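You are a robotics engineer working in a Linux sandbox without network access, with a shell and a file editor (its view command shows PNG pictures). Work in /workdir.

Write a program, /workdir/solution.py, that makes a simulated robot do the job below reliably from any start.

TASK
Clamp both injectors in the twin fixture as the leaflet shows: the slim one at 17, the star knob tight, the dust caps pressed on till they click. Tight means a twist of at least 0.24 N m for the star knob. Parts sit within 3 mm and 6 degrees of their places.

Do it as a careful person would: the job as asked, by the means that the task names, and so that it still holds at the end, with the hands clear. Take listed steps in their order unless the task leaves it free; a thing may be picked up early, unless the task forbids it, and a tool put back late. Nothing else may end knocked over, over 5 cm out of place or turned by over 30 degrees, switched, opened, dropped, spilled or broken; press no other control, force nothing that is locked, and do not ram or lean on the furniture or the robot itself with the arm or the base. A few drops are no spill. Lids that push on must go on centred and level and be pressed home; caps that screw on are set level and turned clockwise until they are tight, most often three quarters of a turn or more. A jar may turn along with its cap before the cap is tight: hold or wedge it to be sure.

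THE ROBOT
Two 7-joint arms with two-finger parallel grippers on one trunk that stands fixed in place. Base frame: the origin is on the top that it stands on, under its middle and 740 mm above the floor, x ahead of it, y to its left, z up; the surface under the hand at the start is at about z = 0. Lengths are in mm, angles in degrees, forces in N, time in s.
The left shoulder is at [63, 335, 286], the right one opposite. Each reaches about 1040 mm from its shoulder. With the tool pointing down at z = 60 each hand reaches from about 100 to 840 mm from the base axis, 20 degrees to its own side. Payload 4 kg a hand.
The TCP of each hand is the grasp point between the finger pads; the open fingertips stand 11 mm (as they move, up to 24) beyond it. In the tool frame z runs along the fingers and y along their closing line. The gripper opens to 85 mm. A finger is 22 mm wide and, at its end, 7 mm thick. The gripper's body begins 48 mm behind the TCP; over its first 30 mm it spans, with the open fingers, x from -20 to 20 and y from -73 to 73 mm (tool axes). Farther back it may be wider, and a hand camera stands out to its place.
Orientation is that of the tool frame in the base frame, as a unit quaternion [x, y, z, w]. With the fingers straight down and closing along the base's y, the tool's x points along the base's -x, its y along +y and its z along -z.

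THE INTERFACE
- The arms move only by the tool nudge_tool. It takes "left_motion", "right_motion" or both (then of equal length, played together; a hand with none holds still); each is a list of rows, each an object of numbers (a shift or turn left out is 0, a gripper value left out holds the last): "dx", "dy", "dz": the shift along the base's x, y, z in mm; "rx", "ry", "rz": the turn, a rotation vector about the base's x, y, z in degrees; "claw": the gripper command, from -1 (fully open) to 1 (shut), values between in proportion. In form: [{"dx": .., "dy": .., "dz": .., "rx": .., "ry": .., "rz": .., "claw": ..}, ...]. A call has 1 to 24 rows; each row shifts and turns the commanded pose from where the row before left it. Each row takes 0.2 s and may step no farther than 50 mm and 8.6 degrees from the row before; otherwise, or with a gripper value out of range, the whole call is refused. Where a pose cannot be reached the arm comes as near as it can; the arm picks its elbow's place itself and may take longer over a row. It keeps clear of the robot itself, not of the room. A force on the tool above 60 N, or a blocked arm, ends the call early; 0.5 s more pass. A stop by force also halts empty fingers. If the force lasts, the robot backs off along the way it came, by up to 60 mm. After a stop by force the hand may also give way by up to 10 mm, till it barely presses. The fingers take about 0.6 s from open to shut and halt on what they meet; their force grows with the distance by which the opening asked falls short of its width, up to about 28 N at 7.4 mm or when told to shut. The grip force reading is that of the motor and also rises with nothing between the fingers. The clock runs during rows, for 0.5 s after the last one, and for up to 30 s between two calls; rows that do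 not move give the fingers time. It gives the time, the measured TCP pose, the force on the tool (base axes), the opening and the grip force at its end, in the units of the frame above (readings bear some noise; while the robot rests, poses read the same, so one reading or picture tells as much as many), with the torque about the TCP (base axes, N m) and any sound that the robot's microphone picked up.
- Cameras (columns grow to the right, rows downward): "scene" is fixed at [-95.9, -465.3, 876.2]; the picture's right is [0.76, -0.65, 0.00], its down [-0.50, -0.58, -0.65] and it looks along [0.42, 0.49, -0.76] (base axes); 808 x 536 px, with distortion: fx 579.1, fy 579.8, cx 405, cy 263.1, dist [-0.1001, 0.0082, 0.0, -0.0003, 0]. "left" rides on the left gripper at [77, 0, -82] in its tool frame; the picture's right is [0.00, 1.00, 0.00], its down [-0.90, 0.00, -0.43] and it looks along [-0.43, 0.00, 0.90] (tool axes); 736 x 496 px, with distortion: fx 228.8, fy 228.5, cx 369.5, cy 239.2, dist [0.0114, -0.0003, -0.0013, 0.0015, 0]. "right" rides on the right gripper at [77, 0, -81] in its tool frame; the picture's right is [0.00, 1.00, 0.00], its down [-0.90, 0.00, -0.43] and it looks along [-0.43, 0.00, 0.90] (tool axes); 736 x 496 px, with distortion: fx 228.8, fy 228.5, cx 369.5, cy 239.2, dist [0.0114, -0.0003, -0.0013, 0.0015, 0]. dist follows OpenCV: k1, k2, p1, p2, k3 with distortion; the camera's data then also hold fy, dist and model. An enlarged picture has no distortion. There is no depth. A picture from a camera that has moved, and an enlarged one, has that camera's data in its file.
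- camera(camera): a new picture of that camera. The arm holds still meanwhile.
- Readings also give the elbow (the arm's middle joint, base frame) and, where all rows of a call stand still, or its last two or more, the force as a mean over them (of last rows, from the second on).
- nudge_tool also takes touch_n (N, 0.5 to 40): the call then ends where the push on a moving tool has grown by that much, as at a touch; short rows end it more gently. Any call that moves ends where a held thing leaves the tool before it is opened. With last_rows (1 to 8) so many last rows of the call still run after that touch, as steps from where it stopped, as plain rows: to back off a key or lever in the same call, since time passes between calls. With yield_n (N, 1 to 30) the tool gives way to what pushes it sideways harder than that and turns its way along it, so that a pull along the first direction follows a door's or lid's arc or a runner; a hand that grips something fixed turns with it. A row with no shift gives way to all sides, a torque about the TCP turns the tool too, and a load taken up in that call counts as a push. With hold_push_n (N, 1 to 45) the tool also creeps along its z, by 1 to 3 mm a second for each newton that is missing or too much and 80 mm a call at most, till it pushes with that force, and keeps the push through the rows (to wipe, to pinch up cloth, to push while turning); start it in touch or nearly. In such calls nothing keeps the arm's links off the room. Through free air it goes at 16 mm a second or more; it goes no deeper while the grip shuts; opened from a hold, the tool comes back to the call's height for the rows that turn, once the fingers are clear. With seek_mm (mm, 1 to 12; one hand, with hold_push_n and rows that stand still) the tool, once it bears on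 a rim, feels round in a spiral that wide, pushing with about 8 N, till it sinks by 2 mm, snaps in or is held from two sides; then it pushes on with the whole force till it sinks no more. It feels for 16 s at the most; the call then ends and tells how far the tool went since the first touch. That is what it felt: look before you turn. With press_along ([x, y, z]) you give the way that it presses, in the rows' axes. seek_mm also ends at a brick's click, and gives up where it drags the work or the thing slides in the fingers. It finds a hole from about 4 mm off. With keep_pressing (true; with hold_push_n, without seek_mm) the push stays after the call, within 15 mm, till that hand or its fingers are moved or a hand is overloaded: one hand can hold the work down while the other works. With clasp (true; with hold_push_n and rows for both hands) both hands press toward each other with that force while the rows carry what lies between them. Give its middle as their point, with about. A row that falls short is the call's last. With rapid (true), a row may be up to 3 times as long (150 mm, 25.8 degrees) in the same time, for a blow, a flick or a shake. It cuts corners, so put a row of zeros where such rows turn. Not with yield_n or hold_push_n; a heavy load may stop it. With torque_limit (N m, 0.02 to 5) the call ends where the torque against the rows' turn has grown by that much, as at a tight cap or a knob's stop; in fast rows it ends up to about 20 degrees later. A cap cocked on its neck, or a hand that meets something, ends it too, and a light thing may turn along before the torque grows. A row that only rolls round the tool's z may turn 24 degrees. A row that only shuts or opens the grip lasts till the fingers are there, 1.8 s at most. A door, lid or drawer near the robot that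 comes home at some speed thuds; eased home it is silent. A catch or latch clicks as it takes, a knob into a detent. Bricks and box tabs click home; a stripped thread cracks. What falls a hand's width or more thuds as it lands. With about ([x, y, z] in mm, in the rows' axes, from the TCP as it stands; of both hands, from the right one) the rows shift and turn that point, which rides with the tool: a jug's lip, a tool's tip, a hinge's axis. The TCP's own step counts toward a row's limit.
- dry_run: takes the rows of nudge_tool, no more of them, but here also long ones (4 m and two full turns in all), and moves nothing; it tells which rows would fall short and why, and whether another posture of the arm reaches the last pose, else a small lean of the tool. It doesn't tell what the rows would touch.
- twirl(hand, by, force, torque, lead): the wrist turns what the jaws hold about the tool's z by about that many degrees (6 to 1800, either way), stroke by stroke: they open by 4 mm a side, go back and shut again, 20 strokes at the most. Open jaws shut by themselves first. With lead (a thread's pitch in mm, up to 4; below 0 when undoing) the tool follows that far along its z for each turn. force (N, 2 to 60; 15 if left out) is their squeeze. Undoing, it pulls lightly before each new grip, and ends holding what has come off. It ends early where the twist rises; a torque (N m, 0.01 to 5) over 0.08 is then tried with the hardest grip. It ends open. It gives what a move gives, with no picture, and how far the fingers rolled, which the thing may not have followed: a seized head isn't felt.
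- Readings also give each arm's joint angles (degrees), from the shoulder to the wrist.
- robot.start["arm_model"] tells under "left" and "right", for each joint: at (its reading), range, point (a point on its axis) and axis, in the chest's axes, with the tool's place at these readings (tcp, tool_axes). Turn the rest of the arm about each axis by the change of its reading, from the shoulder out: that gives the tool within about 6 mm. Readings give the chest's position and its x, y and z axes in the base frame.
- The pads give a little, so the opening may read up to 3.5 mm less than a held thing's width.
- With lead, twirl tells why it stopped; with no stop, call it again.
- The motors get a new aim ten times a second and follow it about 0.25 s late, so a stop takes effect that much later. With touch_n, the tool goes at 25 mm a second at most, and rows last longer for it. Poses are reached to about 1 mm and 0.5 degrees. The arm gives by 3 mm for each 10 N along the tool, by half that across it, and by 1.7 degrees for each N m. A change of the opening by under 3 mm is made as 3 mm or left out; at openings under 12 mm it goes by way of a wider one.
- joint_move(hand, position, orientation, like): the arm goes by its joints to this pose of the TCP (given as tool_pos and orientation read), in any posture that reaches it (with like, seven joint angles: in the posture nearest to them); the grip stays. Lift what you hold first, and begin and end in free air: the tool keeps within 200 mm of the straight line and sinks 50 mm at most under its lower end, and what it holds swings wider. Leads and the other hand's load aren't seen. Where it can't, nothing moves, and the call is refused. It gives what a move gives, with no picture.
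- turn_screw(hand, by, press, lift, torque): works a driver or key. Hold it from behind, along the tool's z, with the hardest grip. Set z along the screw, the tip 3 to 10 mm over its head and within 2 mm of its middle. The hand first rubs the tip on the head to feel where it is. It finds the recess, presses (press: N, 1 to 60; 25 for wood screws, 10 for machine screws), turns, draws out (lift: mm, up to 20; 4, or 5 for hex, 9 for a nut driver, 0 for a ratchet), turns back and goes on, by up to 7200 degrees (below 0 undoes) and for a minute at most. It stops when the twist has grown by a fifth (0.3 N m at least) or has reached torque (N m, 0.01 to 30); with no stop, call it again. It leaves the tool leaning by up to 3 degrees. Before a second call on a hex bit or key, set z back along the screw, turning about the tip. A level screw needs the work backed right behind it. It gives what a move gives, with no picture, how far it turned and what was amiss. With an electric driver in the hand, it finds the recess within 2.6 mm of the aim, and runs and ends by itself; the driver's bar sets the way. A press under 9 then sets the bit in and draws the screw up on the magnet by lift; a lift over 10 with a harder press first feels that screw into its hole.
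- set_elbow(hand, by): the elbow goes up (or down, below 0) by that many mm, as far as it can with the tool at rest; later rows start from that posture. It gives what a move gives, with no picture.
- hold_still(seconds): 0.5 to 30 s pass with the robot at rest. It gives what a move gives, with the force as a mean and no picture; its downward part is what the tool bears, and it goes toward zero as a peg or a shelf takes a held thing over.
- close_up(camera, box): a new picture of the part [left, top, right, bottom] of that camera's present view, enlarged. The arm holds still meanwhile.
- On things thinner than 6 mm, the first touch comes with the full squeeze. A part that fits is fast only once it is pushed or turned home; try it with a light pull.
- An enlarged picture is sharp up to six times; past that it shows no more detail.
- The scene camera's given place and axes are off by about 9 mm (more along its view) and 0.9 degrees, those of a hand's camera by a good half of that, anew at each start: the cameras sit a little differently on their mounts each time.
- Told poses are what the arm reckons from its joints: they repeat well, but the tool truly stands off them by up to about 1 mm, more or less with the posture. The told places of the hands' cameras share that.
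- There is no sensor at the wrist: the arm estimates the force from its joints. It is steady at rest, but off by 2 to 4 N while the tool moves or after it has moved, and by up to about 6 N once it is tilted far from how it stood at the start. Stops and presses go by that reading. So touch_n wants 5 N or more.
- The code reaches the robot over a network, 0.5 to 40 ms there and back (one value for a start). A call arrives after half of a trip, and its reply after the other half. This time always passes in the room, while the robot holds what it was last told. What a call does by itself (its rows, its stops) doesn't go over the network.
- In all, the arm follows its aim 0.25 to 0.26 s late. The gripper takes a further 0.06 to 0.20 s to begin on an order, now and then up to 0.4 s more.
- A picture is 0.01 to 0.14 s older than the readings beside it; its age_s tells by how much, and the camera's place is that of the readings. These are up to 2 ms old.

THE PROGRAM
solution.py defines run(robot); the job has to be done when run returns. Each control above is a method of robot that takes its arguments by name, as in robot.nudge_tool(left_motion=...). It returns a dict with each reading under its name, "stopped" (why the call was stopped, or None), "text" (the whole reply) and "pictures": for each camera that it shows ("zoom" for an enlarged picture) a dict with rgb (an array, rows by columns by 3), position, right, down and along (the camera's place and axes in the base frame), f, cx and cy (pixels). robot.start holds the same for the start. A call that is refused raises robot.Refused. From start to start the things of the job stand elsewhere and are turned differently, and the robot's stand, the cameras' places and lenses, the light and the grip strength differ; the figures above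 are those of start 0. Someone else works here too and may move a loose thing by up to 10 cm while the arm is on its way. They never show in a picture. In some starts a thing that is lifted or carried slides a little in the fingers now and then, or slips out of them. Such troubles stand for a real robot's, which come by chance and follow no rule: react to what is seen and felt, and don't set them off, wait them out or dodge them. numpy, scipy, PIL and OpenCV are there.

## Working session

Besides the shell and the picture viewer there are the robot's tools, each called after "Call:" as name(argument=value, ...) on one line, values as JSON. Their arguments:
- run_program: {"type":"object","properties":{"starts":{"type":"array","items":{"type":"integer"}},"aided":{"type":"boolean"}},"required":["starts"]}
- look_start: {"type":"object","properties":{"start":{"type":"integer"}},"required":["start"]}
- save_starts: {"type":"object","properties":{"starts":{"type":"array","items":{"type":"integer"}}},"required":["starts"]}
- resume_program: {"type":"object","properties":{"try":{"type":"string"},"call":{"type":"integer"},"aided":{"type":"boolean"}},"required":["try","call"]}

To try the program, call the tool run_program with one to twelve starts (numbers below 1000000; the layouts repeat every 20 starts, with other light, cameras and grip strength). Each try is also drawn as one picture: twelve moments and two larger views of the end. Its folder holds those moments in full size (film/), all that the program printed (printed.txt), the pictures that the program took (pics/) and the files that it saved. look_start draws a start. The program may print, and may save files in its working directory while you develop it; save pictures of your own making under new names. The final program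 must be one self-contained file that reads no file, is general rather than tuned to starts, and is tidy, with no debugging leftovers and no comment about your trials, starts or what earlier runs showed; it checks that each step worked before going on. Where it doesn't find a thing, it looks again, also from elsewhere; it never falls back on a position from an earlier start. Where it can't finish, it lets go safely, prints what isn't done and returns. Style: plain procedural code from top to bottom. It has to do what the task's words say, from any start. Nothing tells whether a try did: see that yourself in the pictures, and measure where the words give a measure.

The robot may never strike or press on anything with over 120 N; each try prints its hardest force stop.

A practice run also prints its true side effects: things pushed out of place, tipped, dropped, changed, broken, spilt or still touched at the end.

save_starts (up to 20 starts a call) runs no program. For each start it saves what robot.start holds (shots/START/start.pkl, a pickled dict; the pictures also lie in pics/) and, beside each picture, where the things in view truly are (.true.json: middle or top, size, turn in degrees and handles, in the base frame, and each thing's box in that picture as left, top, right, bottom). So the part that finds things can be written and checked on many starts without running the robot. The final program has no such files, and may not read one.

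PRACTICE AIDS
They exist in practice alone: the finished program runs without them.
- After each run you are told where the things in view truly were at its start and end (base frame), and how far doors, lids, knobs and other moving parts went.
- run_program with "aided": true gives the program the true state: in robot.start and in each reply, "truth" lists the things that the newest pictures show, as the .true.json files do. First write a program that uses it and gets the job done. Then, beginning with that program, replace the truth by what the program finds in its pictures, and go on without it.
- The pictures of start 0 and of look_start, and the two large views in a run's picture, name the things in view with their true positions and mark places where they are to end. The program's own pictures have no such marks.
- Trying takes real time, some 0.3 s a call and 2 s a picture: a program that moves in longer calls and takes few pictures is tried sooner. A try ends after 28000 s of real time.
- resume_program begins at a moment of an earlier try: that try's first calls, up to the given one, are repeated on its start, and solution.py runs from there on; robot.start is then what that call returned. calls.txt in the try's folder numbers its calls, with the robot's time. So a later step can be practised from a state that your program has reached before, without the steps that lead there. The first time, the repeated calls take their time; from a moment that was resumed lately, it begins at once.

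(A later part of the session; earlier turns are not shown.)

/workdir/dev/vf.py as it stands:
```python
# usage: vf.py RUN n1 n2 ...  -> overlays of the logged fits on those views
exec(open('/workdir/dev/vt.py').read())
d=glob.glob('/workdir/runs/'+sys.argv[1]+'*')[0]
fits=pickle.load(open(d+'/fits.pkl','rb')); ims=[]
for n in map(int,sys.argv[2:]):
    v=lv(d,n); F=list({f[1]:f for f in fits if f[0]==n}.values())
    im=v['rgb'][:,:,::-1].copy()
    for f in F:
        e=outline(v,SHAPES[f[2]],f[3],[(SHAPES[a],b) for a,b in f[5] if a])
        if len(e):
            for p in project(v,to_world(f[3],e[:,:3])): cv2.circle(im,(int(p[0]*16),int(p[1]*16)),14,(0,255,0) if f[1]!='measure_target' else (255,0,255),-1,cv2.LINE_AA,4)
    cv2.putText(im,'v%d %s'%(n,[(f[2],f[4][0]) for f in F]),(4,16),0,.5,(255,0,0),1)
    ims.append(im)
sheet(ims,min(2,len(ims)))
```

Call:
run_program(starts=[66,67,68,69,70], aided=true)

```text
start 66: the program ran to its end; ended at 962 s after 492 calls; force stops 0; side effects: none; picture: runs/022_start66/film.png
truly, at the start (base frame, mm): spray chamber middle [302.0, 411.0, 30.0], turned 6.0 degrees; nozzle seat ring middle [225.0, 431.0, 5.0], turned -89.0 degrees; narrow clamping sleeve middle [500.0, -188.0, 16.0], turned -10.0 degrees; slim injector middle [489.0, 348.0, 64.0], turned -96.0 degrees; spray chamber middle [226.0, 90.0, 30.0], turned -83.0 degrees; nozzle seat ring middle [307.0, 329.0, 5.0], turned -132.0 degrees; wide clamping sleeve middle [215.0, -100.0, 16.0], turned 104.0 degrees; thick injector middle [482.0, 280.0, 64.0], turned -96.0 degrees; clamp bridge middle [415.0, -110.0, 18.0], turned -93.0 degrees; clamp washer middle [447.0, 47.0, 14.0], turned -105.0 degrees; inlet dust cap middle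 [284.0, -152.0, 8.0], turned -142.0 degrees; inlet dust cap middle [242.0, -277.0, 8.0], turned -19.0 degrees; star knob middle [243.0, -35.0, 15.0], turned 166.0 degrees; injector rack middle [485.0, 313.0, 26.0], turned -96.0 degrees; injector fixture leaflet middle [629.0, 145.0, 133.0], turned -90.0 degrees; washer perch middle [447.0, 47.0, 6.0], turned -105.0 degrees
truly, at the end (base frame, mm): spray chamber middle [335.0, 93.0, 44.0], turned -16.0 degrees; nozzle seat ring middle [336.0, 93.0, 48.0], turned -23.0 degrees; narrow clamping sleeve middle [335.0, 196.0, 70.0], turned 1.0 degrees; slim injector middle [336.0, 196.0, 95.0], turned -91.0 degrees; spray chamber middle [335.0, 197.0, 44.0], turned 7.0 degrees; nozzle seat ring middle [335.0, 196.0, 48.0], turned 154.0 degrees; wide clamping sleeve middle [336.0, 93.0, 70.0], turned -176.0 degrees; thick injector middle [336.0, 92.0, 95.0], turned -90.0 degrees; clamp bridge middle [335.0, 145.0, 128.0], turned -90.0 degrees; clamp washer middle [335.0, 145.0, 135.0], turned 20.0 degrees; inlet dust cap middle [336.0, 92.0, 149.0], turned -73.0 degrees; inlet dust cap middle [336.0, 196.0, 149.0], turned 71.0 degrees; star knob middle [335.0, 145.0, 152.0], turned -174.0 degrees; square-bore drive hub middle [305.0, -575.0, 13.0], turned -78.0 degrees; spacer collar middle [275.0, -455.0, 5.0], turned -90.0 degrees
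Both injectors are clamped, the knob is tight and both caps have clicked.

start 67: the program ran to its end; ended at 1241 s after 639 calls; force stops 0; side effects: none; picture: runs/022_start67/film.png
truly, at the start (base frame, mm): spray chamber middle [230.0, -12.0, 30.0], turned 10.0 degrees; nozzle seat ring middle [274.0, 395.0, 5.0], turned 37.0 degrees; narrow clamping sleeve middle [481.0, 134.0, 16.0], turned 12.0 degrees; slim injector middle [373.0, 394.0, 64.0], turned -92.0 degrees; spray chamber middle [393.0, 238.0, 30.0], turned 117.0 degrees; nozzle seat ring middle [169.0, 191.0, 5.0], turned -16.0 degrees; wide clamping sleeve middle [230.0, -102.0, 16.0], turned -79.0 degrees; thick injector middle [371.0, 326.0, 64.0], turned -92.0 degrees; clamp bridge middle [462.0, -161.0, 18.0], turned -73.0 degrees; clamp washer middle [468.0, 25.0, 14.0], turned -109.0 degrees; inlet dust cap middle [203.0, -206.0, 8.0], turned -150.0 degrees; inlet dust cap middle [345.0, -265.0, 8.0], turned -162.0 degrees; star knob middle [299.0, -195.0, 15.0], turned -50.0 degrees; injector rack middle [372.0, 358.0, 26.0], turned -92.0 degrees; clamp rest middle [462.0, -161.0, 7.0], turned -73.0 degrees; washer perch middle [468.0, 25.0, 6.0], turned -109.0 degrees
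truly, at the end (base frame, mm): spray chamber middle [335.0, 43.0, 44.0], turned -72.0 degrees; nozzle seat ring middle [336.0, 43.0, 48.0], turned 129.0 degrees; narrow clamping sleeve middle [335.0, 146.0, 70.0], turned 72.0 degrees; slim injector middle [335.0, 146.0, 95.0], turned -90.0 degrees; spray chamber middle [335.0, 147.0, 44.0], turned -151.0 degrees; nozzle seat ring middle [335.0, 147.0, 48.0], turned 104.0 degrees; wide clamping sleeve middle [336.0, 43.0, 70.0], turned -125.0 degrees; thick injector middle [336.0, 43.0, 95.0], turned -86.0 degrees; clamp bridge middle [335.0, 95.0, 128.0], turned 90.0 degrees; clamp washer middle [335.0, 95.0, 135.0], turned -150.0 degrees; inlet dust cap middle [335.0, 146.0, 149.0], turned -61.0 degrees; inlet dust cap middle [336.0, 43.0, 149.0], turned 31.0 degrees; star knob middle [335.0, 95.0, 152.0], turned -146.0 degrees; square-bore drive hub middle [305.0, -625.0, 13.0], turned -78.0 degrees; spacer collar middle [275.0, -505.0, 5.0], turned -90.0 degrees; thread guard cap middle [350.0, -500.0, 7.0], turned -90.0 degrees
Both injectors are clamped, the knob is tight and both caps have clicked.

start 68: the program ran to its end; ended at 1333 s after 665 calls; force stops 0; side effects: none; picture: runs/022_start68/film.png
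truly, at the start (base frame, mm): spray chamber middle [146.0, -52.0, 30.0], turned 166.0 degrees; nozzle seat ring middle [185.0, 211.0, 5.0], turned -27.0 degrees; narrow clamping sleeve middle [177.0, 66.0, 16.0], turned -158.0 degrees; slim injector middle [391.0, 247.0, 64.0], turned -68.0 degrees; spray chamber middle [413.0, -9.0, 30.0], turned 4.0 degrees; nozzle seat ring middle [219.0, 267.0, 5.0], turned 68.0 degrees; wide clamping sleeve middle [190.0, -195.0, 16.0], turned 96.0 degrees; thick injector middle [417.0, 185.0, 64.0], turned -68.0 degrees; clamp bridge middle [413.0, -238.0, 18.0], turned -73.0 degrees; clamp washer middle [278.0, -185.0, 14.0], turned -81.0 degrees; inlet dust cap middle [108.0, -397.0, 8.0], turned 15.0 degrees; inlet dust cap middle [242.0, -326.0, 8.0], turned 89.0 degrees; star knob middle [284.0, -247.0, 15.0], turned 91.0 degrees; injector fixture leaflet middle [579.0, 45.0, 133.0], turned -90.0 degrees; clamp rest middle [413.0, -238.0, 7.0], turned -73.0 degrees; injector rack middle [405.0, 215.0, 26.0], turned -68.0 degrees
truly, at the end (base frame, mm): nozzle seat ring middle [285.0, 97.0, 48.0], turned 88.0 degrees; slim injector middle [285.0, 97.0, 95.0], turned -90.0 degrees; spray chamber middle [285.0, 97.0, 44.0], turned 21.0 degrees; nozzle seat ring middle [286.0, -7.0, 48.0], turned 173.0 degrees; wide clamping sleeve middle [286.0, -7.0, 70.0], turned -174.0 degrees; thick injector middle [286.0, -7.0, 95.0], turned -90.0 degrees; clamp bridge middle [285.0, 45.0, 128.0], turned 90.0 degrees; clamp washer middle [285.0, 45.0, 135.0], turned 0.0 degrees; inlet dust cap middle [286.0, -7.0, 149.0], turned -91.0 degrees; star knob middle [285.0, 45.0, 152.0], turned -128.0 degrees; spacer collar middle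 [225.0, -555.0, 5.0], turned -90.0 degrees; square-bore drive hub middle [255.0, -675.0, 13.0], turned -78.0 degrees; thread guard cap middle [300.0, -550.0, 7.0], turned -90.0 degrees; drive pin middle [375.0, -631.0, 26.0], turned -90.0 degrees; drive pin middle [375.0, -673.0, 26.0], turned -90.0 degrees; drive pin middle [375.0, -589.0, 26.0], turned -90.0 degrees
Both injectors are clamped, the knob is tight and both caps have clicked.

start 69: the program ran to its end; ended at 1173 s after 655 calls; force stops 0; side effects: none; picture: runs/022_start69/film.png
truly, at the start (base frame, mm): spray chamber middle [163.0, -35.0, 30.0], turned 105.0 degrees; nozzle seat ring middle [436.0, 249.0, 5.0], turned -143.0 degrees; narrow clamping sleeve middle [77.0, -431.0, 16.0], turned 89.0 degrees; slim injector middle [325.0, 177.0, 64.0], turned -91.0 degrees; spray chamber middle [422.0, 17.0, 30.0], turned 142.0 degrees; nozzle seat ring middle [226.0, 129.0, 5.0], turned 131.0 degrees; wide clamping sleeve middle [79.0, -246.0, 16.0], turned -35.0 degrees; thick injector middle [323.0, 109.0, 64.0], turned -91.0 degrees; clamp bridge middle [398.0, -196.0, 18.0], turned -79.0 degrees; clamp washer middle [310.0, -251.0, 14.0], turned -90.0 degrees; inlet dust cap middle [156.0, -472.0, 8.0], turned -86.0 degrees; inlet dust cap middle [241.0, -403.0, 8.0], turned 8.0 degrees; star knob middle [296.0, -321.0, 15.0], turned 54.0 degrees; injector fixture leaflet middle [562.0, -104.0, 133.0], turned -90.0 degrees; injector rack middle [324.0, 142.0, 26.0], turned -91.0 degrees; drive pin middle [375.0, -647.0, 26.0], turned -90.0 degrees
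truly, at the end (base frame, mm): spray chamber middle [285.0, -107.0, 44.0], turned 76.0 degrees; nozzle seat ring middle [285.0, -107.0, 48.0], turned -103.0 degrees; narrow clamping sleeve middle [286.0, -4.0, 70.0], turned 119.0 degrees; slim injector middle [286.0, -4.0, 95.0], turned -90.0 degrees; spray chamber middle [285.0, -3.0, 44.0], turned 164.0 degrees; nozzle seat ring middle [285.0, -4.0, 48.0], turned -112.0 degrees; wide clamping sleeve middle [285.0, -106.0, 70.0], turned 144.0 degrees; thick injector middle [285.0, -107.0, 95.0], turned -99.0 degrees; clamp bridge middle [285.0, -55.0, 128.0], turned -90.0 degrees; clamp washer middle [285.0, -55.0, 135.0], turned -164.0 degrees; inlet dust cap middle [285.0, -107.0, 149.0], turned 113.0 degrees; inlet dust cap middle [286.0, -4.0, 149.0], turned -42.0 degrees; star knob middle [285.0, -55.0, 152.0], turned -162.0 degrees; spacer collar middle [225.0, -655.0, 5.0], turned -90.0 degrees; thread guard cap middle [300.0, -650.0, 7.0], turned -90.0 degrees; square-bore drive hub middle [255.0, -775.0, 13.0], turned -78.0 degrees
Both injectors are clamped, the knob is tight and both caps have clicked.

start 70: the program ran to its end; ended at 1023 s after 522 calls; force stops 0; side effects: none; picture: runs/022_start70/film.png
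truly, at the start (base frame, mm): spray chamber middle [126.0, -95.0, 30.0], turned -83.0 degrees; nozzle seat ring middle [414.0, 81.0, 5.0], turned -178.0 degrees; narrow clamping sleeve middle [145.0, -39.0, 16.0], turned 161.0 degrees; slim injector middle [289.0, 278.0, 64.0], turned -64.0 degrees; spray chamber middle [355.0, 143.0, 30.0], turned -98.0 degrees; nozzle seat ring middle [262.0, 90.0, 5.0], turned 164.0 degrees; wide clamping sleeve middle [227.0, -94.0, 16.0], turned 48.0 degrees; thick injector middle [318.0, 217.0, 64.0], turned -64.0 degrees; clamp bridge middle [465.0, -291.0, 18.0], turned -109.0 degrees; clamp washer middle [236.0, -205.0, 14.0], turned -61.0 degrees; inlet dust cap middle [308.0, -367.0, 8.0], turned 121.0 degrees; inlet dust cap middle [375.0, -344.0, 8.0], turned 100.0 degrees; star knob middle [319.0, -251.0, 15.0], turned -49.0 degrees; clamp rest middle [465.0, -291.0, 7.0], turned -109.0 degrees; injector fixture leaflet middle [572.0, 41.0, 133.0], turned -89.0 degrees; injector rack middle [304.0, 246.0, 26.0], turned -64.0 degrees
truly, at the end (base frame, mm): spray chamber middle [335.0, -57.0, 44.0], turned 77.0 degrees; nozzle seat ring middle [335.0, -57.0, 48.0], turned -84.0 degrees; narrow clamping sleeve middle [335.0, 46.0, 70.0], turned 141.0 degrees; slim injector middle [335.0, 46.0, 95.0], turned -90.0 degrees; spray chamber middle [335.0, 47.0, 44.0], turned 52.0 degrees; nozzle seat ring middle [335.0, 46.0, 48.0], turned -86.0 degrees; wide clamping sleeve middle [335.0, -57.0, 70.0], turned 41.0 degrees; thick injector middle [335.0, -57.0, 95.0], turned -90.0 degrees; clamp bridge middle [335.0, -5.0, 128.0], turned 90.0 degrees; clamp washer middle [335.0, -5.0, 135.0], turned 160.0 degrees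; inlet dust cap middle [335.0, -57.0, 149.0], turned 56.0 degrees; inlet dust cap middle [335.0, 46.0, 149.0], turned 91.0 degrees; star knob middle [335.0, -5.0, 152.0], turned -166.0 degrees; spacer collar middle [275.0, -605.0, 5.0], turned -90.0 degrees; square-bore drive hub middle [305.0, -725.0, 13.0], turned -78.0 degrees; thread guard cap middle [350.0, -600.0, 7.0], turned -90.0 degrees
Both injectors are clamped, the knob is tight and both caps have clicked.
```

```bash
cd /workdir; python3 dev/sm.py 022 | grep -v -e dry_run -e 'heard: thud' -e LOSE -e look_again -e posture | sed -e 's/Terr/T/; s/, cost//; s/ cpu.*//' | cut -c1-165
```

```text
022_start66 955.2
  c130 ring -52: plan (left, 25, pick, [249, 31, 28, 179, -10, 0], grip, [14, 16, 0, False], end, [270, 50, 28, 300, -10, 0], (TO, [288.0, 528.0, 0.0], 0.0))
  c147 ring -52: set_down [288. 528. 0.] 0.0
  c177 narrow sleeve 52: <nudge_tool travel ['stopped in row 8 (right hand): the held thing left the tool; the commanded pose is now the measured one']
  c177 narrow sleeve 52: TRAVEL FAILED right [334.18 197. 141.08] [431. -28.2 94.9] [47.7, 37.0, 12.7, 97.6, -9.8, 46.4, -111.3]
  c183 narrow sleeve 52: suspects v43 right [[516, -48, 15]] T [-519. 47. 0.] tilt 77
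  c186 narrow sleeve 52: examine v44 narrow sleeve [516. -48. 15.] 0.75 [519. -47. 16.] lean 77.8 T [-0.3 -0.2 -0.5] tilt 77
  c187 narrow sleeve 52: plan (right, 18, pick, [331, 50, 26, 137, 50, 0], grip, [16.0, 16, 0, True], end, [272, -31, 27, 262, 50, 0], (TO, [462.0, -292.0, 13.0], 77
  c200 narrow sleeve 52: held v47 True (0.67, 177) slid [2.36 -0.52 -2.03] rot [-0.05 -0. 0.] T [-0.4 0.8 1.5] tilt 91 w 31.9
  c204 narrow sleeve 52: set_down [462. -292. 13.] 77.8
  c206 narrow sleeve 52: REFUSED joint_move it found no way there; nothing moved
  c324 washer 0: FORCED DROP washer 0.54 [377. 107. 181.]
  c329 washer 0: standing v70 washer False (0.28, 0) [336.85 143.6 132.43] lean 0.3 T [-181.1 3.6 132.4] tilt 180 find_in_place
  c332 washer 0: suspects v71 left [[517, 140, 1], [250, -283, 18]] T [-518. -140. 0.] tilt 180
  c335 washer 0: examine v72 washer [517. 140. 1.] 0.92 [518. 140. 2.] lean 0.0 T [0.4 -0.3 -0.2] tilt 180
  c338 washer 0: plan (right, 58, pick, [656, 46, 25, 314, 0, 0], grip, [6, 16, 0, False], end, [548, 60, 160, 60, 0, 0], None)
  c352 washer 0: pick False w 33.9 0.0 [35, 62, -30, 51, 28, 73, 121]
  c353 washer 0: standing v75 washer False (0.06, 0) [518.54 141.13 -0.26] lean 0.0 T [-0.5 -11.9 -0.3] tilt 180 find_in_place
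  c357 washer 0: suspects v76 right [[518, 150, 2], [522, 317, 2]] T [-519. -153. 0.] tilt 180
  c360 washer 0: examine v77 washer [518. 150. 2.] 0.97 [518. 152. 2.] lean 0.0 T [-1.1 -1.1 -0.1] tilt 180
  c361 washer 0: plan (right, 82, pick, [665, 46, 25, 314, 0, 0], grip, [6, 16, 0, False], end, [548, 60, 160, 60, 0, 0], None)
  c370 washer 0: <nudge_tool travel ['stopped in row 10 (right hand): the held thing left the tool; the commanded pose is now the measured one']
  c370 washer 0: TRAVEL FAILED right [334.14 145. 203.96] [483.2 151.5 110.6] [40.3, 57.1, -21.9, 54.2, 19.6, 71.7, 82.1]
  c375 washer 0: standing v80 washer False (0.0, 0) [518.63 154.22 0.12] lean 0.0 T [26.6 -2.8 0.1] tilt 0 find_in_place
  c378 washer 0: suspects v81 right [[491, 155, 1]] T [-492. -157. 0.] tilt 0
  c381 washer 0: examine v82 washer [491. 155. 1.] 0.92 [491. 157. 2.] lean 0.0 T [-0.6 0. -0.3] tilt 0
  c443 cap 52: FORCED DROP cap 0.15 [295. -79. 59.]
  c448 cap 52: suspects v93 left [[280, -140, 7]] T [-282. 140. 0.] tilt 0
  c451 cap 52: examine v94 cap [280. -140. 7.] 0.89 [282. -140. 8.] lean 0.0 T [-0.2 0.1 -0.5] tilt 0
022_start67 1233.5
  c63 chamber 52: standing v22 chamber False (0.0, 0) [235.82 -0.67 -0.03] lean 0.0 T [43.8 53.3 -0.] tilt 0 pick_up
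  c63 chamber 52: pick False w 47.9 0.1 [23, 34, -55, 117, 38, 48, 80]
  c67 chamber 52: standing v23 chamber False (0.0, 0) [229.05 -14.2 0.] lean 0.0 T [37.1 39.8 0.] tilt 0 find_in_place
  c70 chamber 52: suspects v24 right [[188, -63, 15]] T [-192. 54. 0.] tilt 0
  c73 chamber 52: examine v25 chamber [188. -63. 15.] 0.95 [193. -54. 29.] lean 0.0 T [0.9 0.3 -0.7] tilt 0
  c86 chamber 52: FORCED DROP chamber 0.65 [356. 179. 79.]
  c91 chamber 52: standing v28 chamber False (0.0, 0) [335.94 147.64 13.48] lean 1.3 T [36.5 -90.8 13.5] tilt 180 find_in_place
  c94 chamber 52: standing v29 chamber False (0.0, 0) [393.94 236.25 -0.03] lean 0.0 T [93.9 -1.7 -0.] tilt 180 find_in_place
  c97 chamber 52: suspects v30 left [[293, 243, 16]] T [-192. 54. 0.] tilt 0
  c100 chamber 52: examine v31 chamber [293. 243. 16.] 0.73 [300. 238. 30.] lean 180.0 T [0.2 0.4 -0.3] tilt 180
  c111 chamber 52: <nudge_tool travel ['stopped in row 5 (left hand): the held thing left the tool; the commanded pose is now the measured one']
  c111 chamber 52: TRAVEL FAILED left [335.25 146.97 149.27] [219.1 -15.9 130.5] [59.9, 23.8, -6.7, 113.8, 3.7, 42.6, 97.6]
  c113 chamber 52: standing v34 chamber False (0.0, 0) [191.39 -54.41 -0.21] lean 0.0 T [23.4 -74.4 13.8] tilt 90 find_in_place
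  c117 chamber 52: suspects v35 left [[166, 21, 14]] T [-168. -20. 14.] tilt 90
  c120 chamber 52: examine v36 chamber [166. 21. 14.] 0.7 [168. 20. 15.] lean 90.3 T [0.3 -0.2 -0.5] tilt 90
  c121 chamber 52: plan (left, 28, pick, [249, 15, 41, 255, -29, 0], grip, [30, 16, 0, False], end, [570, 33, 24, 46, 61, 0], (TO, [491.0, 396.0, 16.0], 90.0))
  c140 chamber 52: set_down [491. 396. 16.] 90.0
  c141 chamber 52: plan (left, 16, pick, [435, -28, 26, 288, 50, 0], grip, [30, 16, 0, False], end, [357, 37, 40, 303, -40, 0], (TO, [540.0, 474.0, 0.0], 0.0))
  c159 chamber 52: set_down [540. 474. 0.] 0.0
  c163 chamber 52: <nudge_tool travel ['left hand out of reach, approached as far as the arm can: row 10 (row 10: joint 6, 7 at its end (1 is at the shoulder); short
  c163 chamber 52: TRAVEL FAILED left [540. 474. 121.17] [438.7 526. 154.4] [-59.4, 81.0, -109.6, 98.0, -102.9, -117.4, 175.5]
  c163 chamber 52: pick False w 47.9 0.0 [-59, 81, -110, 98, -103, -117, 176]
  c182 chamber 52: held v45 True (0.87, 326) slid [3.39 0.08 15.13] rot [0.38 0.36 0.] T [-0.3 0.3 -0.5] tilt 0 w 31.9
  c195 chamber -52: REFUSED joint_move it found no way there; nothing moved
  c198 chamber -52: plan (right, 26, pick, [536, 82, 28, 199, -35, 0], grip, [30, 16, 0, False], end, [276, 12, 37, 308, 55, 0], (TO, [126.0, -102.0, 0.0], 0.0))
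  c209 chamber -52: held v50 True (0.7, 282) slid [0.15 0.22 3.48] rot [0.13 12.9 0.01] T [-2.6 2.7 1.6] tilt 6 w 31.1
  c213 chamber -52: set_down [126. -102. 0.] 0.0
  c218 chamber -52: pick False w 48.4 0.1 [33, 18, -36, 133, 3, 38, -61]
  c263 ring -52: plan (left, 25, pick, [280, 20, 28, 190, -10, 0], grip, [14, 16, 0, False], end, [269, 45, 28, 305, -10, 0], (TO, [306.0, 510.0, 0.0], 0.0))
  c281 ring -52: set_down [306. 510. 0.] 0.0
  c332 wide sleeve -52: <nudge_tool travel ['stopped in row 9 (left hand): the held thing left the tool; the commanded pose is now the measured one']
  c332 wide sleeve -52: TRAVEL FAILED left [335. 42.97 141.22] [284.5 -26.6 122.] [25.2, 38.8, -49.4, 105.3, 35.9, 53.4, 45.7]
  c337 wide sleeve -52: suspects v73 left [[264, 37, 15]] T [-264. -39. 0.] tilt 180
  c340 wide sleeve -52: examine v74 wide sleeve [264. 37. 15.] 0.88 [264. 39. 16.] lean 180.0 T [-0. -0.1 -0.2] tilt 180
  c341 wide sleeve -52: plan (left, 37, pick, [295, -81, 28, 81, -29, 0], grip, [26, 16, 0, False], end, [292, 40, 24, 40, 61, 0], (TO, [237.0, 256.0, 18.0], 90.0))
  c355 wide sleeve -52: set_down [237. 256. 18.] 90.0
  c358 wide sleeve -52: plan (right, 18, pick, [342, 68, 26, 192, 50, 0], grip, [26, 16, 0, False], end, [311, 48, 36, 62, -40, 0], (TO, [198.0, 96.0, 0.0], 0.0))
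  c375 wide sleeve -52: set_down [198. 96. 0.] 0.0
  c498 knob 0: FORCED DROP knob 0.62 [315. -61. 132.]
  c503 knob 0: suspects v103 right [[274, -39, 13]] T [-272. 38. 0.] tilt 180
  c506 knob 0: examine v104 knob [274. -39. 13.] 0.6 [273. -38. 15.] lean 180.0 T [0.7 0.1 -0.1] tilt 180
  c506 knob 0: examine v104 knob [274. -39. 13.] 0.48 [274. -32. 16.] lean 16.4 T [2.2 5.7 0.8] tilt 180
  c507 knob 0: plan (right, 36, pick, [268, 31, 28, 66, -29, 0], grip, [23, 16, 0, False], end, [376, -7, 24, 317, 61, 0], (TO, [262.0, -168.0, 15.0], 90.0))
  c526 knob 0: set_down [262. -168. 15.] 90.0
  c527 knob 0: plan (right, 19, pick, [346, 81, 27, 228, -41, 0], grip, [23, 16, 0, False], end, [284, -7, 31, 277, 49, 0], (TO, [342.0, -120.0, 0.0], 0.0))
  c533 knob 0: standing v109 knob True (0.53, 0) [262.95 -172.94 15.72] lean 89.0 T [1.4 -3.7 -2.] tilt 90 pick_up
  c544 knob 0: set_down [342. -120. 0.] 0.0
  c584 cap 52: FORCED DROP cap 0.64 [339. -60. 137.]
  c589 cap 52: suspects v117 right [[341, -77, 6]] T [-203. 206. 0.] tilt 0
  c592 cap 52: examine v118 cap [341. -77. 6.] 0.93 [341. -76. 8.] lean 0.0 T [0.7 0.1 -0.2] tilt 0
022_start68 1326.6
  c72 chamber 52: FORCED DROP chamber 0.21 [389. 9. 112.]
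  c74 chamber 52: standing v24 chamber False (0.03, 0) [412.48 -9.51 -0.25] lean 0.0 T [-14.5 -51.5 13.8] tilt 90 find_in_place
  c79 chamber 52: suspects v25 right [[428, 44, 15]] T [-146. 52. 0.] tilt 0
  c82 chamber 52: examine v26 chamber [428. 44. 15.] 0.67 [427. 43. 16.] lean 90.3 T [-0.1 1.1 -0.3] tilt 90
  c94 chamber 52: <nudge_tool travel ['stopped in row 4 (right hand): the held thing left the tool; the commanded pose is now the measured one']
  c94 chamber 52: TRAVEL FAILED right [284.64 97.3 149.59] [151.4 -46.3 127.] [58.9, 16.5, -15.6, 128.1, 7.3, 36.0, -121.1]
  c99 chamber 52: standing v29 chamber False (0.0, 0) [145.11 -50.76 0.01] lean 0.0 T [43.1 24.2 14.] tilt 90 find_in_place
  c102 chamber 52: suspects v30 right [[102, -77, 14]] T [-102. 75. 14.] tilt 90
  c105 chamber 52: examine v31 chamber [102. -77. 14.] 0.71 [103. -75. 16.] lean 90.2 T [0.7 0.1 -0.4] tilt 90
  c108 chamber 52: plan (left, 0, pick, [525, -51, 28, 124, -23, 0], grip, [30, 16, 0, False], end, [624, -49, 29, 219, -23, 0], (TO, [372.0, -125.0, 16.0], 90.0))
  c123 chamber 52: set_down [372. -125. 16.] 90.0
  c124 chamber 52: plan (left, 19, pick, [409, -85, 26, 255, 50, 0], grip, [30, 16, 0, False], end, [430, -67, 40, 57, -40, 0], (TO, [432.0, -102.0, 0.0], 0.0))
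  c142 chamber 52: set_down [432. -102. 0.] 0.0
  c164 chamber -52: plan (left, 34, pick, [597, -112, 23, 321, 62, 0], grip, [47, 16, 0, False], end, [419, -75, 59, 305, -28, 0], (TO, [72.0, -192.0, 0.0], 0.0))
  c182 chamber -52: set_down [72. -192. 0.] 0.0
  c311 slim injector 52: FORCED DROP slim injector 0.94 [294. 105. 120.]
  c313 slim injector 52: standing v67 slim injector False (0.08, 0) [282.85 100.47 34.5] lean 5.5 T [-29.7 -161.8 83.2] tilt 87 find_in_place
  c317 slim injector 52: suspects v68 left [[319, 256, 9]] T [-315. -257. 49.] tilt 87
  c320 slim injector 52: examine v69 slim injector [319. 256. 9.] 0.62 [316. 257. 10.] lean 88.5 T [0.8 -0.4 -0.6] tilt 87
  c320 slim injector 52: examine v69 slim injector [319. 256. 9.] 0.46 [299. 265. 33.] lean 116.8 T [-16.4 7.5 22.] tilt 87
  c321 slim injector 52: plan (left, 9, pick, [262, -16, 27, 165, 0, 0], grip, [56, 16, 0, False], end, [305, 42, 27, 58, 0, 0], (TO, [278.0, 587.0, 9.0], 88.0))
  c338 slim injector 52: set_down [278. 587. 9.] 88.0
  c399 bridge 0: FORCED DROP bridge 0.52 [354. -107. 127.]
  c404 bridge 0: suspects v83 right [[362, -110, 5]] T [-356. 110. 0.] tilt 0
  c407 bridge 0: examine v84 bridge [362. -110. 5.] 0.91 [356. -109. 5.] lean 0.0 T [-0.4 1. -0.3] tilt 0
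  c417 bridge 0: <nudge_tool glide ['stopped in row 3 (right hand): the held thing left the tool; the commanded pose is now the measured one']
  c418 bridge 0: pick False w 36.7 0.0 [20, 36, -22, 120, 27, 28, -55]
  c444 washer 0: plan (left, 58, pick, [559, -67, 32, 75, 0, 0], grip, [6, 16, 0, False], end, [363, -52, 160, 142, 0, 0], None)
  c472 knob 0: FORCED DROP knob 0.06 [284. -229. 57.]
  c477 knob 0: standing v98 knob False (0.0, 0) [282.46 -246.67 -0.29] lean 0.0 T [-34.5 101.3 -0.3] tilt 180 find_in_place
  c480 knob 0: suspects v99 left [[319, -343, 15]] T [-317. 348. 0.] tilt 180
  c483 knob 0: examine v100 knob [319. -343. 15.] 0.66 [317. -349. 15.] lean 180.0 T [0.5 -0.9 0.] tilt 180
  c487 knob 0: plan (right, 35, pick, [273, -38, 28, 112, -29, 0], grip, [23, 16, 0, False], end, [281, 162, 24, 28, 61, 0], (TO, [57.0, -195.0, 15.0], 90.0))
  c493 knob 0: standing v102 knob True (0.53, 0) [317.06 -348.25 29.47] lean 180.0 T [0.1 -0.3 -0.5] tilt 180 pick_up
  c505 knob 0: set_down [57. -195. 15.] 90.0
  c509 knob 0: plan (left, 21, pick, [545, -61, 26, 71, 50, 0], grip, [23, 16, 0, False], end, [413, -79, 33, 299, -40, 0], (TO, [-18.0, -210.0, 0.0], 0.0))
  c513 knob 0: standing v104 knob True (0.47, 0) [57.08 -197.09 15.08] lean 90.0 T [-0.2 -0.4 -2.9] tilt 90 pick_up
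  c526 knob 0: set_down [-18. -210. 0.] 0.0
  c562 cap 52: FORCED DROP cap 0.1 [246. -281. 57.]
  c564 cap 52: standing v113 cap False (0.03, 0) [243.41 -327.52 15.84] lean 180.0 T [8.4 12.5 -1.2] tilt 90 find_in_place
  c568 cap 52: suspects v114 left [[234, -341, 6]] T [-108. 397. 0.] tilt 0
  c571 cap 52: examine v115 cap [234. -341. 6.] 0.77 [236. -340. 10.] lean 91.4 T [0.6 0.2 1.1] tilt 90
  c574 cap 52: plan (right, 43, pick, [267, -51, 28, 181, -35, 0], grip, [14, 16, 0, False], end, [274, 123, 29, 207, -35, 0], (TO, [72.0, -192.0, 0.0], 0.0))
  c590 cap 52: set_down [72. -192. 0.] 0.0
  c618 cap -52: plan (right, 4, pick, [274, 17, 29, 209, -23, 0], grip, [11, 16, 0, False], end, [331, -33, 29, 113, -22, 0], (TO, [359.0, -398.0, 10.0], 92.0))
  c624 cap -52: standing v124 cap True (0.64, 0) [243.67 -331.17 10.25] lean 90.4 T [2.9 3.2 1.2] tilt 90 pick_up
  c630 cap -52: <nudge_tool travel ['stopped in row 16 (right hand): the held thing left the tool; the commanded pose is now the measured one']
  c630 cap -52: TRAVEL FAILED right [359.61 -392.25 64.41] [248.4 -313. 85.5] [-10.4, 24.7, 4.0, 135.8, -19.2, 41.1, -12.6]
  c631 cap -52: set_down [359. -398. 10.] 92.0
  c635 cap -52: standing v125 cap False (0.0, 0) [245.82 -331. 10.25] lean 90.4 T [37.5 2. 2.2] tilt 0 find_in_place
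  c638 cap -52: suspects v126 right [[201, -340, 6]] T [-285. -97. -141.] tilt 0
  c641 cap -52: examine v127 cap [201. -340. 6.] 0.78 [203. -338. 8.] lean 0.0 T [0.8 -0.2 -0.2] tilt 0
022_start69 1173.2
  c151 narrow sleeve 52: plan (right, 40, pick, [260, -80, 35, 180, -29, 0], grip, [24, 16, 0, False], end, [281, -108, 35, 98, -29, 0], (TO, [126.0, -624.0, 0.0], 0
  c165 narrow sleeve 52: set_down [126. -624. 0.] 0.0
  c270 bridge 0: <nudge_tool travel ['stopped in row 4 (right hand): the held thing left the tool; the commanded pose is now the measured one']
  c270 bridge 0: TRAVEL FAILED right [284.83 -55.48 205.46] [397.2 -195.9 156.7] [13.2, 19.5, -10.9, 114.6, 5.5, 46.4, -106.8]
  c334 knob 0: FORCED DROP knob 0.86 [287. -82. 177.]
  c339 knob 0: standing v70 knob False (0.11, 0) [286.81 -53.33 146.35] lean 0.8 T [2. 366.6 146.3] tilt 180 find_in_place
  c342 knob 0: suspects v71 left [] T [-285. 420. 0.] tilt 180
  c345 knob 0: examine v72 knob [285. -90. 133.] 0.54 [289. -92. 147.] lean 90.4 T [4.4 328.1 132.3] tilt 180
  c346 knob 0: plan (left, 31, pick, [276, -34, 157, 124, 56, 0], grip, [15.0, 16, 0, True], end, [326, -74, 25, 173, 56, 0], (TO, [183.0, -249.0, 15.0], 90.4))
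  c349 knob 0: standing v73 knob False (0.37, 0) [268.81 -87.25 146.82] lean 90.8 T [-1.2 332.9 131.6] tilt 180 pick_up
  c349 knob 0: pick False w 45.9 0.0 [-14, 43, -70, 134, 14, -12, 40]
  c353 knob 0: standing v74 knob False (0.15, 0) [287.49 -53.73 145.66] lean 0.5 T [2.4 366.3 145.7] tilt 180 find_in_place
  c354 knob 0: standing v75 knob False (0.42, 0) [273.5 -89.86 147.15] lean 91.0 T [3.5 329.7 131.9] tilt 180 find_in_place
  c357 knob 0: suspects v76 left [] T [-285. 420. 0.] tilt 180
  c360 knob 0: examine v77 knob [285. -90. 133.] 0.5 [289. -94. 147.] lean 90.7 T [4.2 326.4 132.3] tilt 180
  c363 knob 0: examine v78 knob [320. -90. 8.] 0.22 [330. -69. 23.] lean 90.3 T [45.2 350.8 7.5] tilt 180
  c366 knob 0: examine v79 knob [285. -125. 58.] 0.4 [301. -112. 165.] lean 90.2 T [15.6 307.7 150.3] tilt 180
  c369 knob 0: examine v80 knob [285. -55. 137.] 0.51 [289. -72. 148.] lean 90.2 T [3.6 348. 133.3] tilt 180
  c370 knob 0: plan (left, 15, pick, [462, -60, 162, 150, 0, 0], grip, [15.0, 16, 0, True], end, [475, -80, 28, 240, 0, 0], (TO, [139.0, -152.0, 15.0], 90.2))
  c373 knob 0: standing v81 knob False (0.4, 0) [282.65 -80.31 148.9] lean 88.3 T [12.6 339.5 134.3] tilt 180 pick_up
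  c373 knob 0: pick False w 45.9 0.1 [34, 31, -41, 89, 21, 68, 11]
  c377 knob 0: standing v82 knob False (0.1, 0) [287.05 -53.57 145.85] lean 0.6 T [2.1 366.6 145.9] tilt 180 find_in_place
  c378 knob 0: standing v83 knob False (0.42, 0) [273.68 -73.59 147.97] lean 90.8 T [3.7 346.3 132.8] tilt 180 find_in_place
  c381 knob 0: suspects v84 left [] T [-285. 420. 0.] tilt 180
  c384 knob 0: examine v85 knob [285. -55. 137.] 0.49 [290. -71. 148.] lean 90.0 T [4.5 348.6 133.3] tilt 180
  c385 knob 0: examine v86 knob [285. -90. 133.] 0.54 [289. -70. 148.] lean 90.5 T [3.7 349.6 133.1] tilt 180
  c388 knob 0: plan (right, 2, pick, [346, 49, 161, 218, 0, 0], grip, [15.0, 16, 0, True], end, [417, 78, 28, 221, 0, 0], (TO, [131.0, 71.0, 15.0], 90.5))
  c392 knob 0: standing v87 knob False (0.26, 0) [270.11 -58.95 148.17] lean 90.8 T [0.1 361.7 133.] tilt 180 pick_up
  c392 knob 0: pick False w 45.6 0.1 [29, 13, -23, 110, 6, 58, 32]
  c396 knob 0: standing v88 knob False (0.19, 0) [284.5 -57.89 145.99] lean 1.4 T [-0.5 362.5 146.] tilt 180 find_in_place
  c397 knob 0: standing v89 knob False (0.38, 0) [272.71 -69.95 148.37] lean 90.1 T [2.7 350.6 133.4] tilt 180 find_in_place
  c400 knob 0: suspects v90 right [[279, -413, 14]] T [-285. 420. 0.] tilt 180
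  c403 knob 0: examine v91 knob [279. -413. 14.] 0.69 [285. -420. 15.] lean 180.0 T [0.2 -0.3 -0.1] tilt 180
  c404 knob 0: plan (right, 24, pick, [388, -11, 28, 197, -29, 0], grip, [23, 16, 0, False], end, [455, -46, 24, 316, 61, 0], (TO, [378.0, -387.0, 15.0], 90.0))
  c419 knob 0: set_down [378. -387. 15.] 90.0
  c422 knob 0: plan (right, 16, pick, [383, 34, 26, 56, 50, 0], grip, [23, 16, 0, False], end, [359, 9, 33, 251, -40, 0], (TO, [378.0, -480.0, 0.0], 0.0))
  c426 knob 0: standing v95 knob True (0.47, 0) [376.88 -388.75 15.12] lean 89.9 T [-0.1 -0.8 -2.9] tilt 90 pick_up
  c439 knob 0: set_down [378. -480. 0.] 0.0
  c457 knob 0: plan None
  c515 knob 0: <nudge_tool travel ['right hand out of reach, approached as far as the arm can: row 1 (row 1: joint 6, 7 at its end (1 is at the shoulder); short by 3
  c516 knob 0: TRAVEL FAILED right [110. -640. 350.] [378.8 -469.7 93.2] [-36.5, 76.2, -83.8, 121.9, -101.4, -117.3, 175.4]
  c518 knob 0: PUSH ('left', array([332., -461., 27.]), array([395., -461., 27.]), array([617., -64., 27., 154., 50., 0.]))
  c531 knob 0: standing v98 knob False (0.0, 0) [378.8 -481.6 0.] lean 0.0 T [-41.2 6.4 -0.] tilt 0 find_in_place
  c534 knob 0: suspects v99 right [[416, -481, 13]] T [-420. 488. 0.] tilt 0
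  c537 knob 0: examine v100 knob [416. -481. 13.] 0.8 [420. -488. 15.] lean 0.0 T [0.3 -0.4 0.2] tilt 0
  c577 cap 52: FORCED DROP cap 0.28 [219. -402. 57.]
  c582 cap 52: suspects v107 right [[203, -367, 8]] T [-205. 367. -1.] tilt 91
  c585 cap 52: examine v108 cap [203. -367. 8.] 0.63 [205. -367. 10.] lean 91.7 T [-0.3 -0.1 0.9] tilt 91
  c607 cap -52: plan (right, 30, pick, [327, -70, 25, 333, 56, 0], grip, [11, 16, 0, False], end, [278, 75, 29, 215, -36, 0], (TO, [198.0, -246.0, 0.0], 0.0))
  c625 cap -52: set_down [198. -246. 0.] 0.0
  c652 cap -52: seated v119 True (0.81, 143) [-0.56 -0.57 2.28] 0.3 T [-0.3 -0.9 2.6] tilt 0
022_start70 1022.9
  c74 chamber 52: FORCED DROP chamber 0.88 [290. 18. 171.]
  c76 chamber 52: standing v24 chamber False (0.0, 0) [333.9 48.49 13.9] lean 0.6 T [-21.3 -94.3 13.9] tilt 0 find_in_place
  c80 chamber 52: suspects v25 right [[224, 67, 15]] T [-225. -68. 14.] tilt 90
  c83 chamber 52: examine v26 chamber [224. 67. 15.] 0.79 [226. 69. 16.] lean 90.2 T [0.5 0.7 -0.3] tilt 90
  c105 chamber 52: push {'touch_n': 14.0} True foot 21.1 xy [0.01 0.3] F [1.9, 0.1, 11.1] w 32.0
  c109 chamber -52: plan (right, 93, pick, [391, 86, 32, 277, -29, 0], grip, [13, 9, 3.5, False], end, [286, 49, 24, 231, 61, 0], (TO, [198.0, 168.0, 0.0], 0.0))
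  c126 chamber -52: set_down [198. 168. 0.] 0.0
  c145 chamber -52: push {'touch_n': 14.0} False foot 19.8 xy [0.34 -0.07] F [1.3, -0.5, 2.3] w 31.6
  c291 bridge 0: FORCED DROP bridge 0.3 [428. -209. 72.]
  c296 bridge 0: suspects v64 right [[419, -220, 5]] T [-418. 227. 0.] tilt 0
  c299 bridge 0: examine v65 bridge [419. -220. 5.] 0.96 [419. -226. 4.] lean 0.0 T [1.5 0.5 -0.6] tilt 0
  c306 bridge 0: standing v67 bridge False (0.0, 0) [420.46 -224.84 -0.55] lean 0.0 T [50.5 -19.8 -0.5] tilt 0 pick_up
  c307 bridge 0: pick False w 44.0 0.2 [-12, 34, -38, 117, 33, 39, 46]
  c312 bridge 0: standing v68 bridge False (0.0, 0) [406.94 -238.57 -0.54] lean 0.0 T [36.9 -33.6 -0.5] tilt 0 pick_up
  c312 bridge 0: pick False w 44.0 0.0 [17, 28, 2, 118, -1, 34, -100]
  c313 bridge 0: standing v69 bridge False (0.0, 0) [419.75 -228.15 -0.54] lean 0.0 T [49.7 -23.2 -0.5] tilt 0 find_in_place
  c318 bridge 0: suspects v70 right [[369, -203, 3]] T [-370. 205. 0.] tilt 0
  c321 bridge 0: examine v71 bridge [369. -203. 3.] 0.96 [371. -204. 4.] lean 0.0 T [0.8 0.8 -0.7] tilt 0
  c336 bridge 0: held v74 True (0.86, 248) slid [0.06 0.2 3.03] rot [-0.01 0.01 0.07] T [0.4 1.3 0.2] tilt 0 w 28.1
  c347 washer 0: plan (left, 92, pick, [563, -72, 32, 82, 0, 0], grip, [6, 16, 0, False], end, [434, -51, 160, 281, 0, 0], None)
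  c382 knob 0: FORCED DROP knob 0.51 [325. -155. 141.]
  c387 knob 0: suspects v82 right [[352, -195, 13]] T [-348. 193. -1.] tilt 67
  c390 knob 0: examine v83 knob [352. -195. 13.] 0.51 [350. -193. 15.] lean 69.7 T [2.1 0.2 -0.7] tilt 67
  c391 knob 0: plan (right, 28, pick, [442, 17, 30, 159, -23, 0], grip, [23, 16, 0, False], end, [274, 120, 32, 30, 47, 0], (TO, [126.0, -210.0, 0.0], 0.0))
  c405 knob 0: set_down [126. -210. 0.] 0.0
  c434 knob 0: seated v90 True (0.47, 168) [0.02 -0.42 0.14] 0.2 T [0.3 -0.6 -0.4] tilt 0
  c447 cap 52: FORCED DROP cap 0.27 [314. -292. 56.]
  c453 cap 52: suspects v93 right [[310, -329, 6]] T [-310. 328. 0.] tilt 0
  c456 cap 52: examine v94 cap [310. -329. 6.] 0.89 [312. -328. 8.] lean 0.0 T [2. 0.5 -0.5] tilt 0
```

```bash
cd /workdir && python3 dev/vf.py 022_start69 72 86 95 91 && cp pics/m1.png pics/m2.png && python3 dev/vf.py 022_start70 83 90
```

```text
(no output)
```

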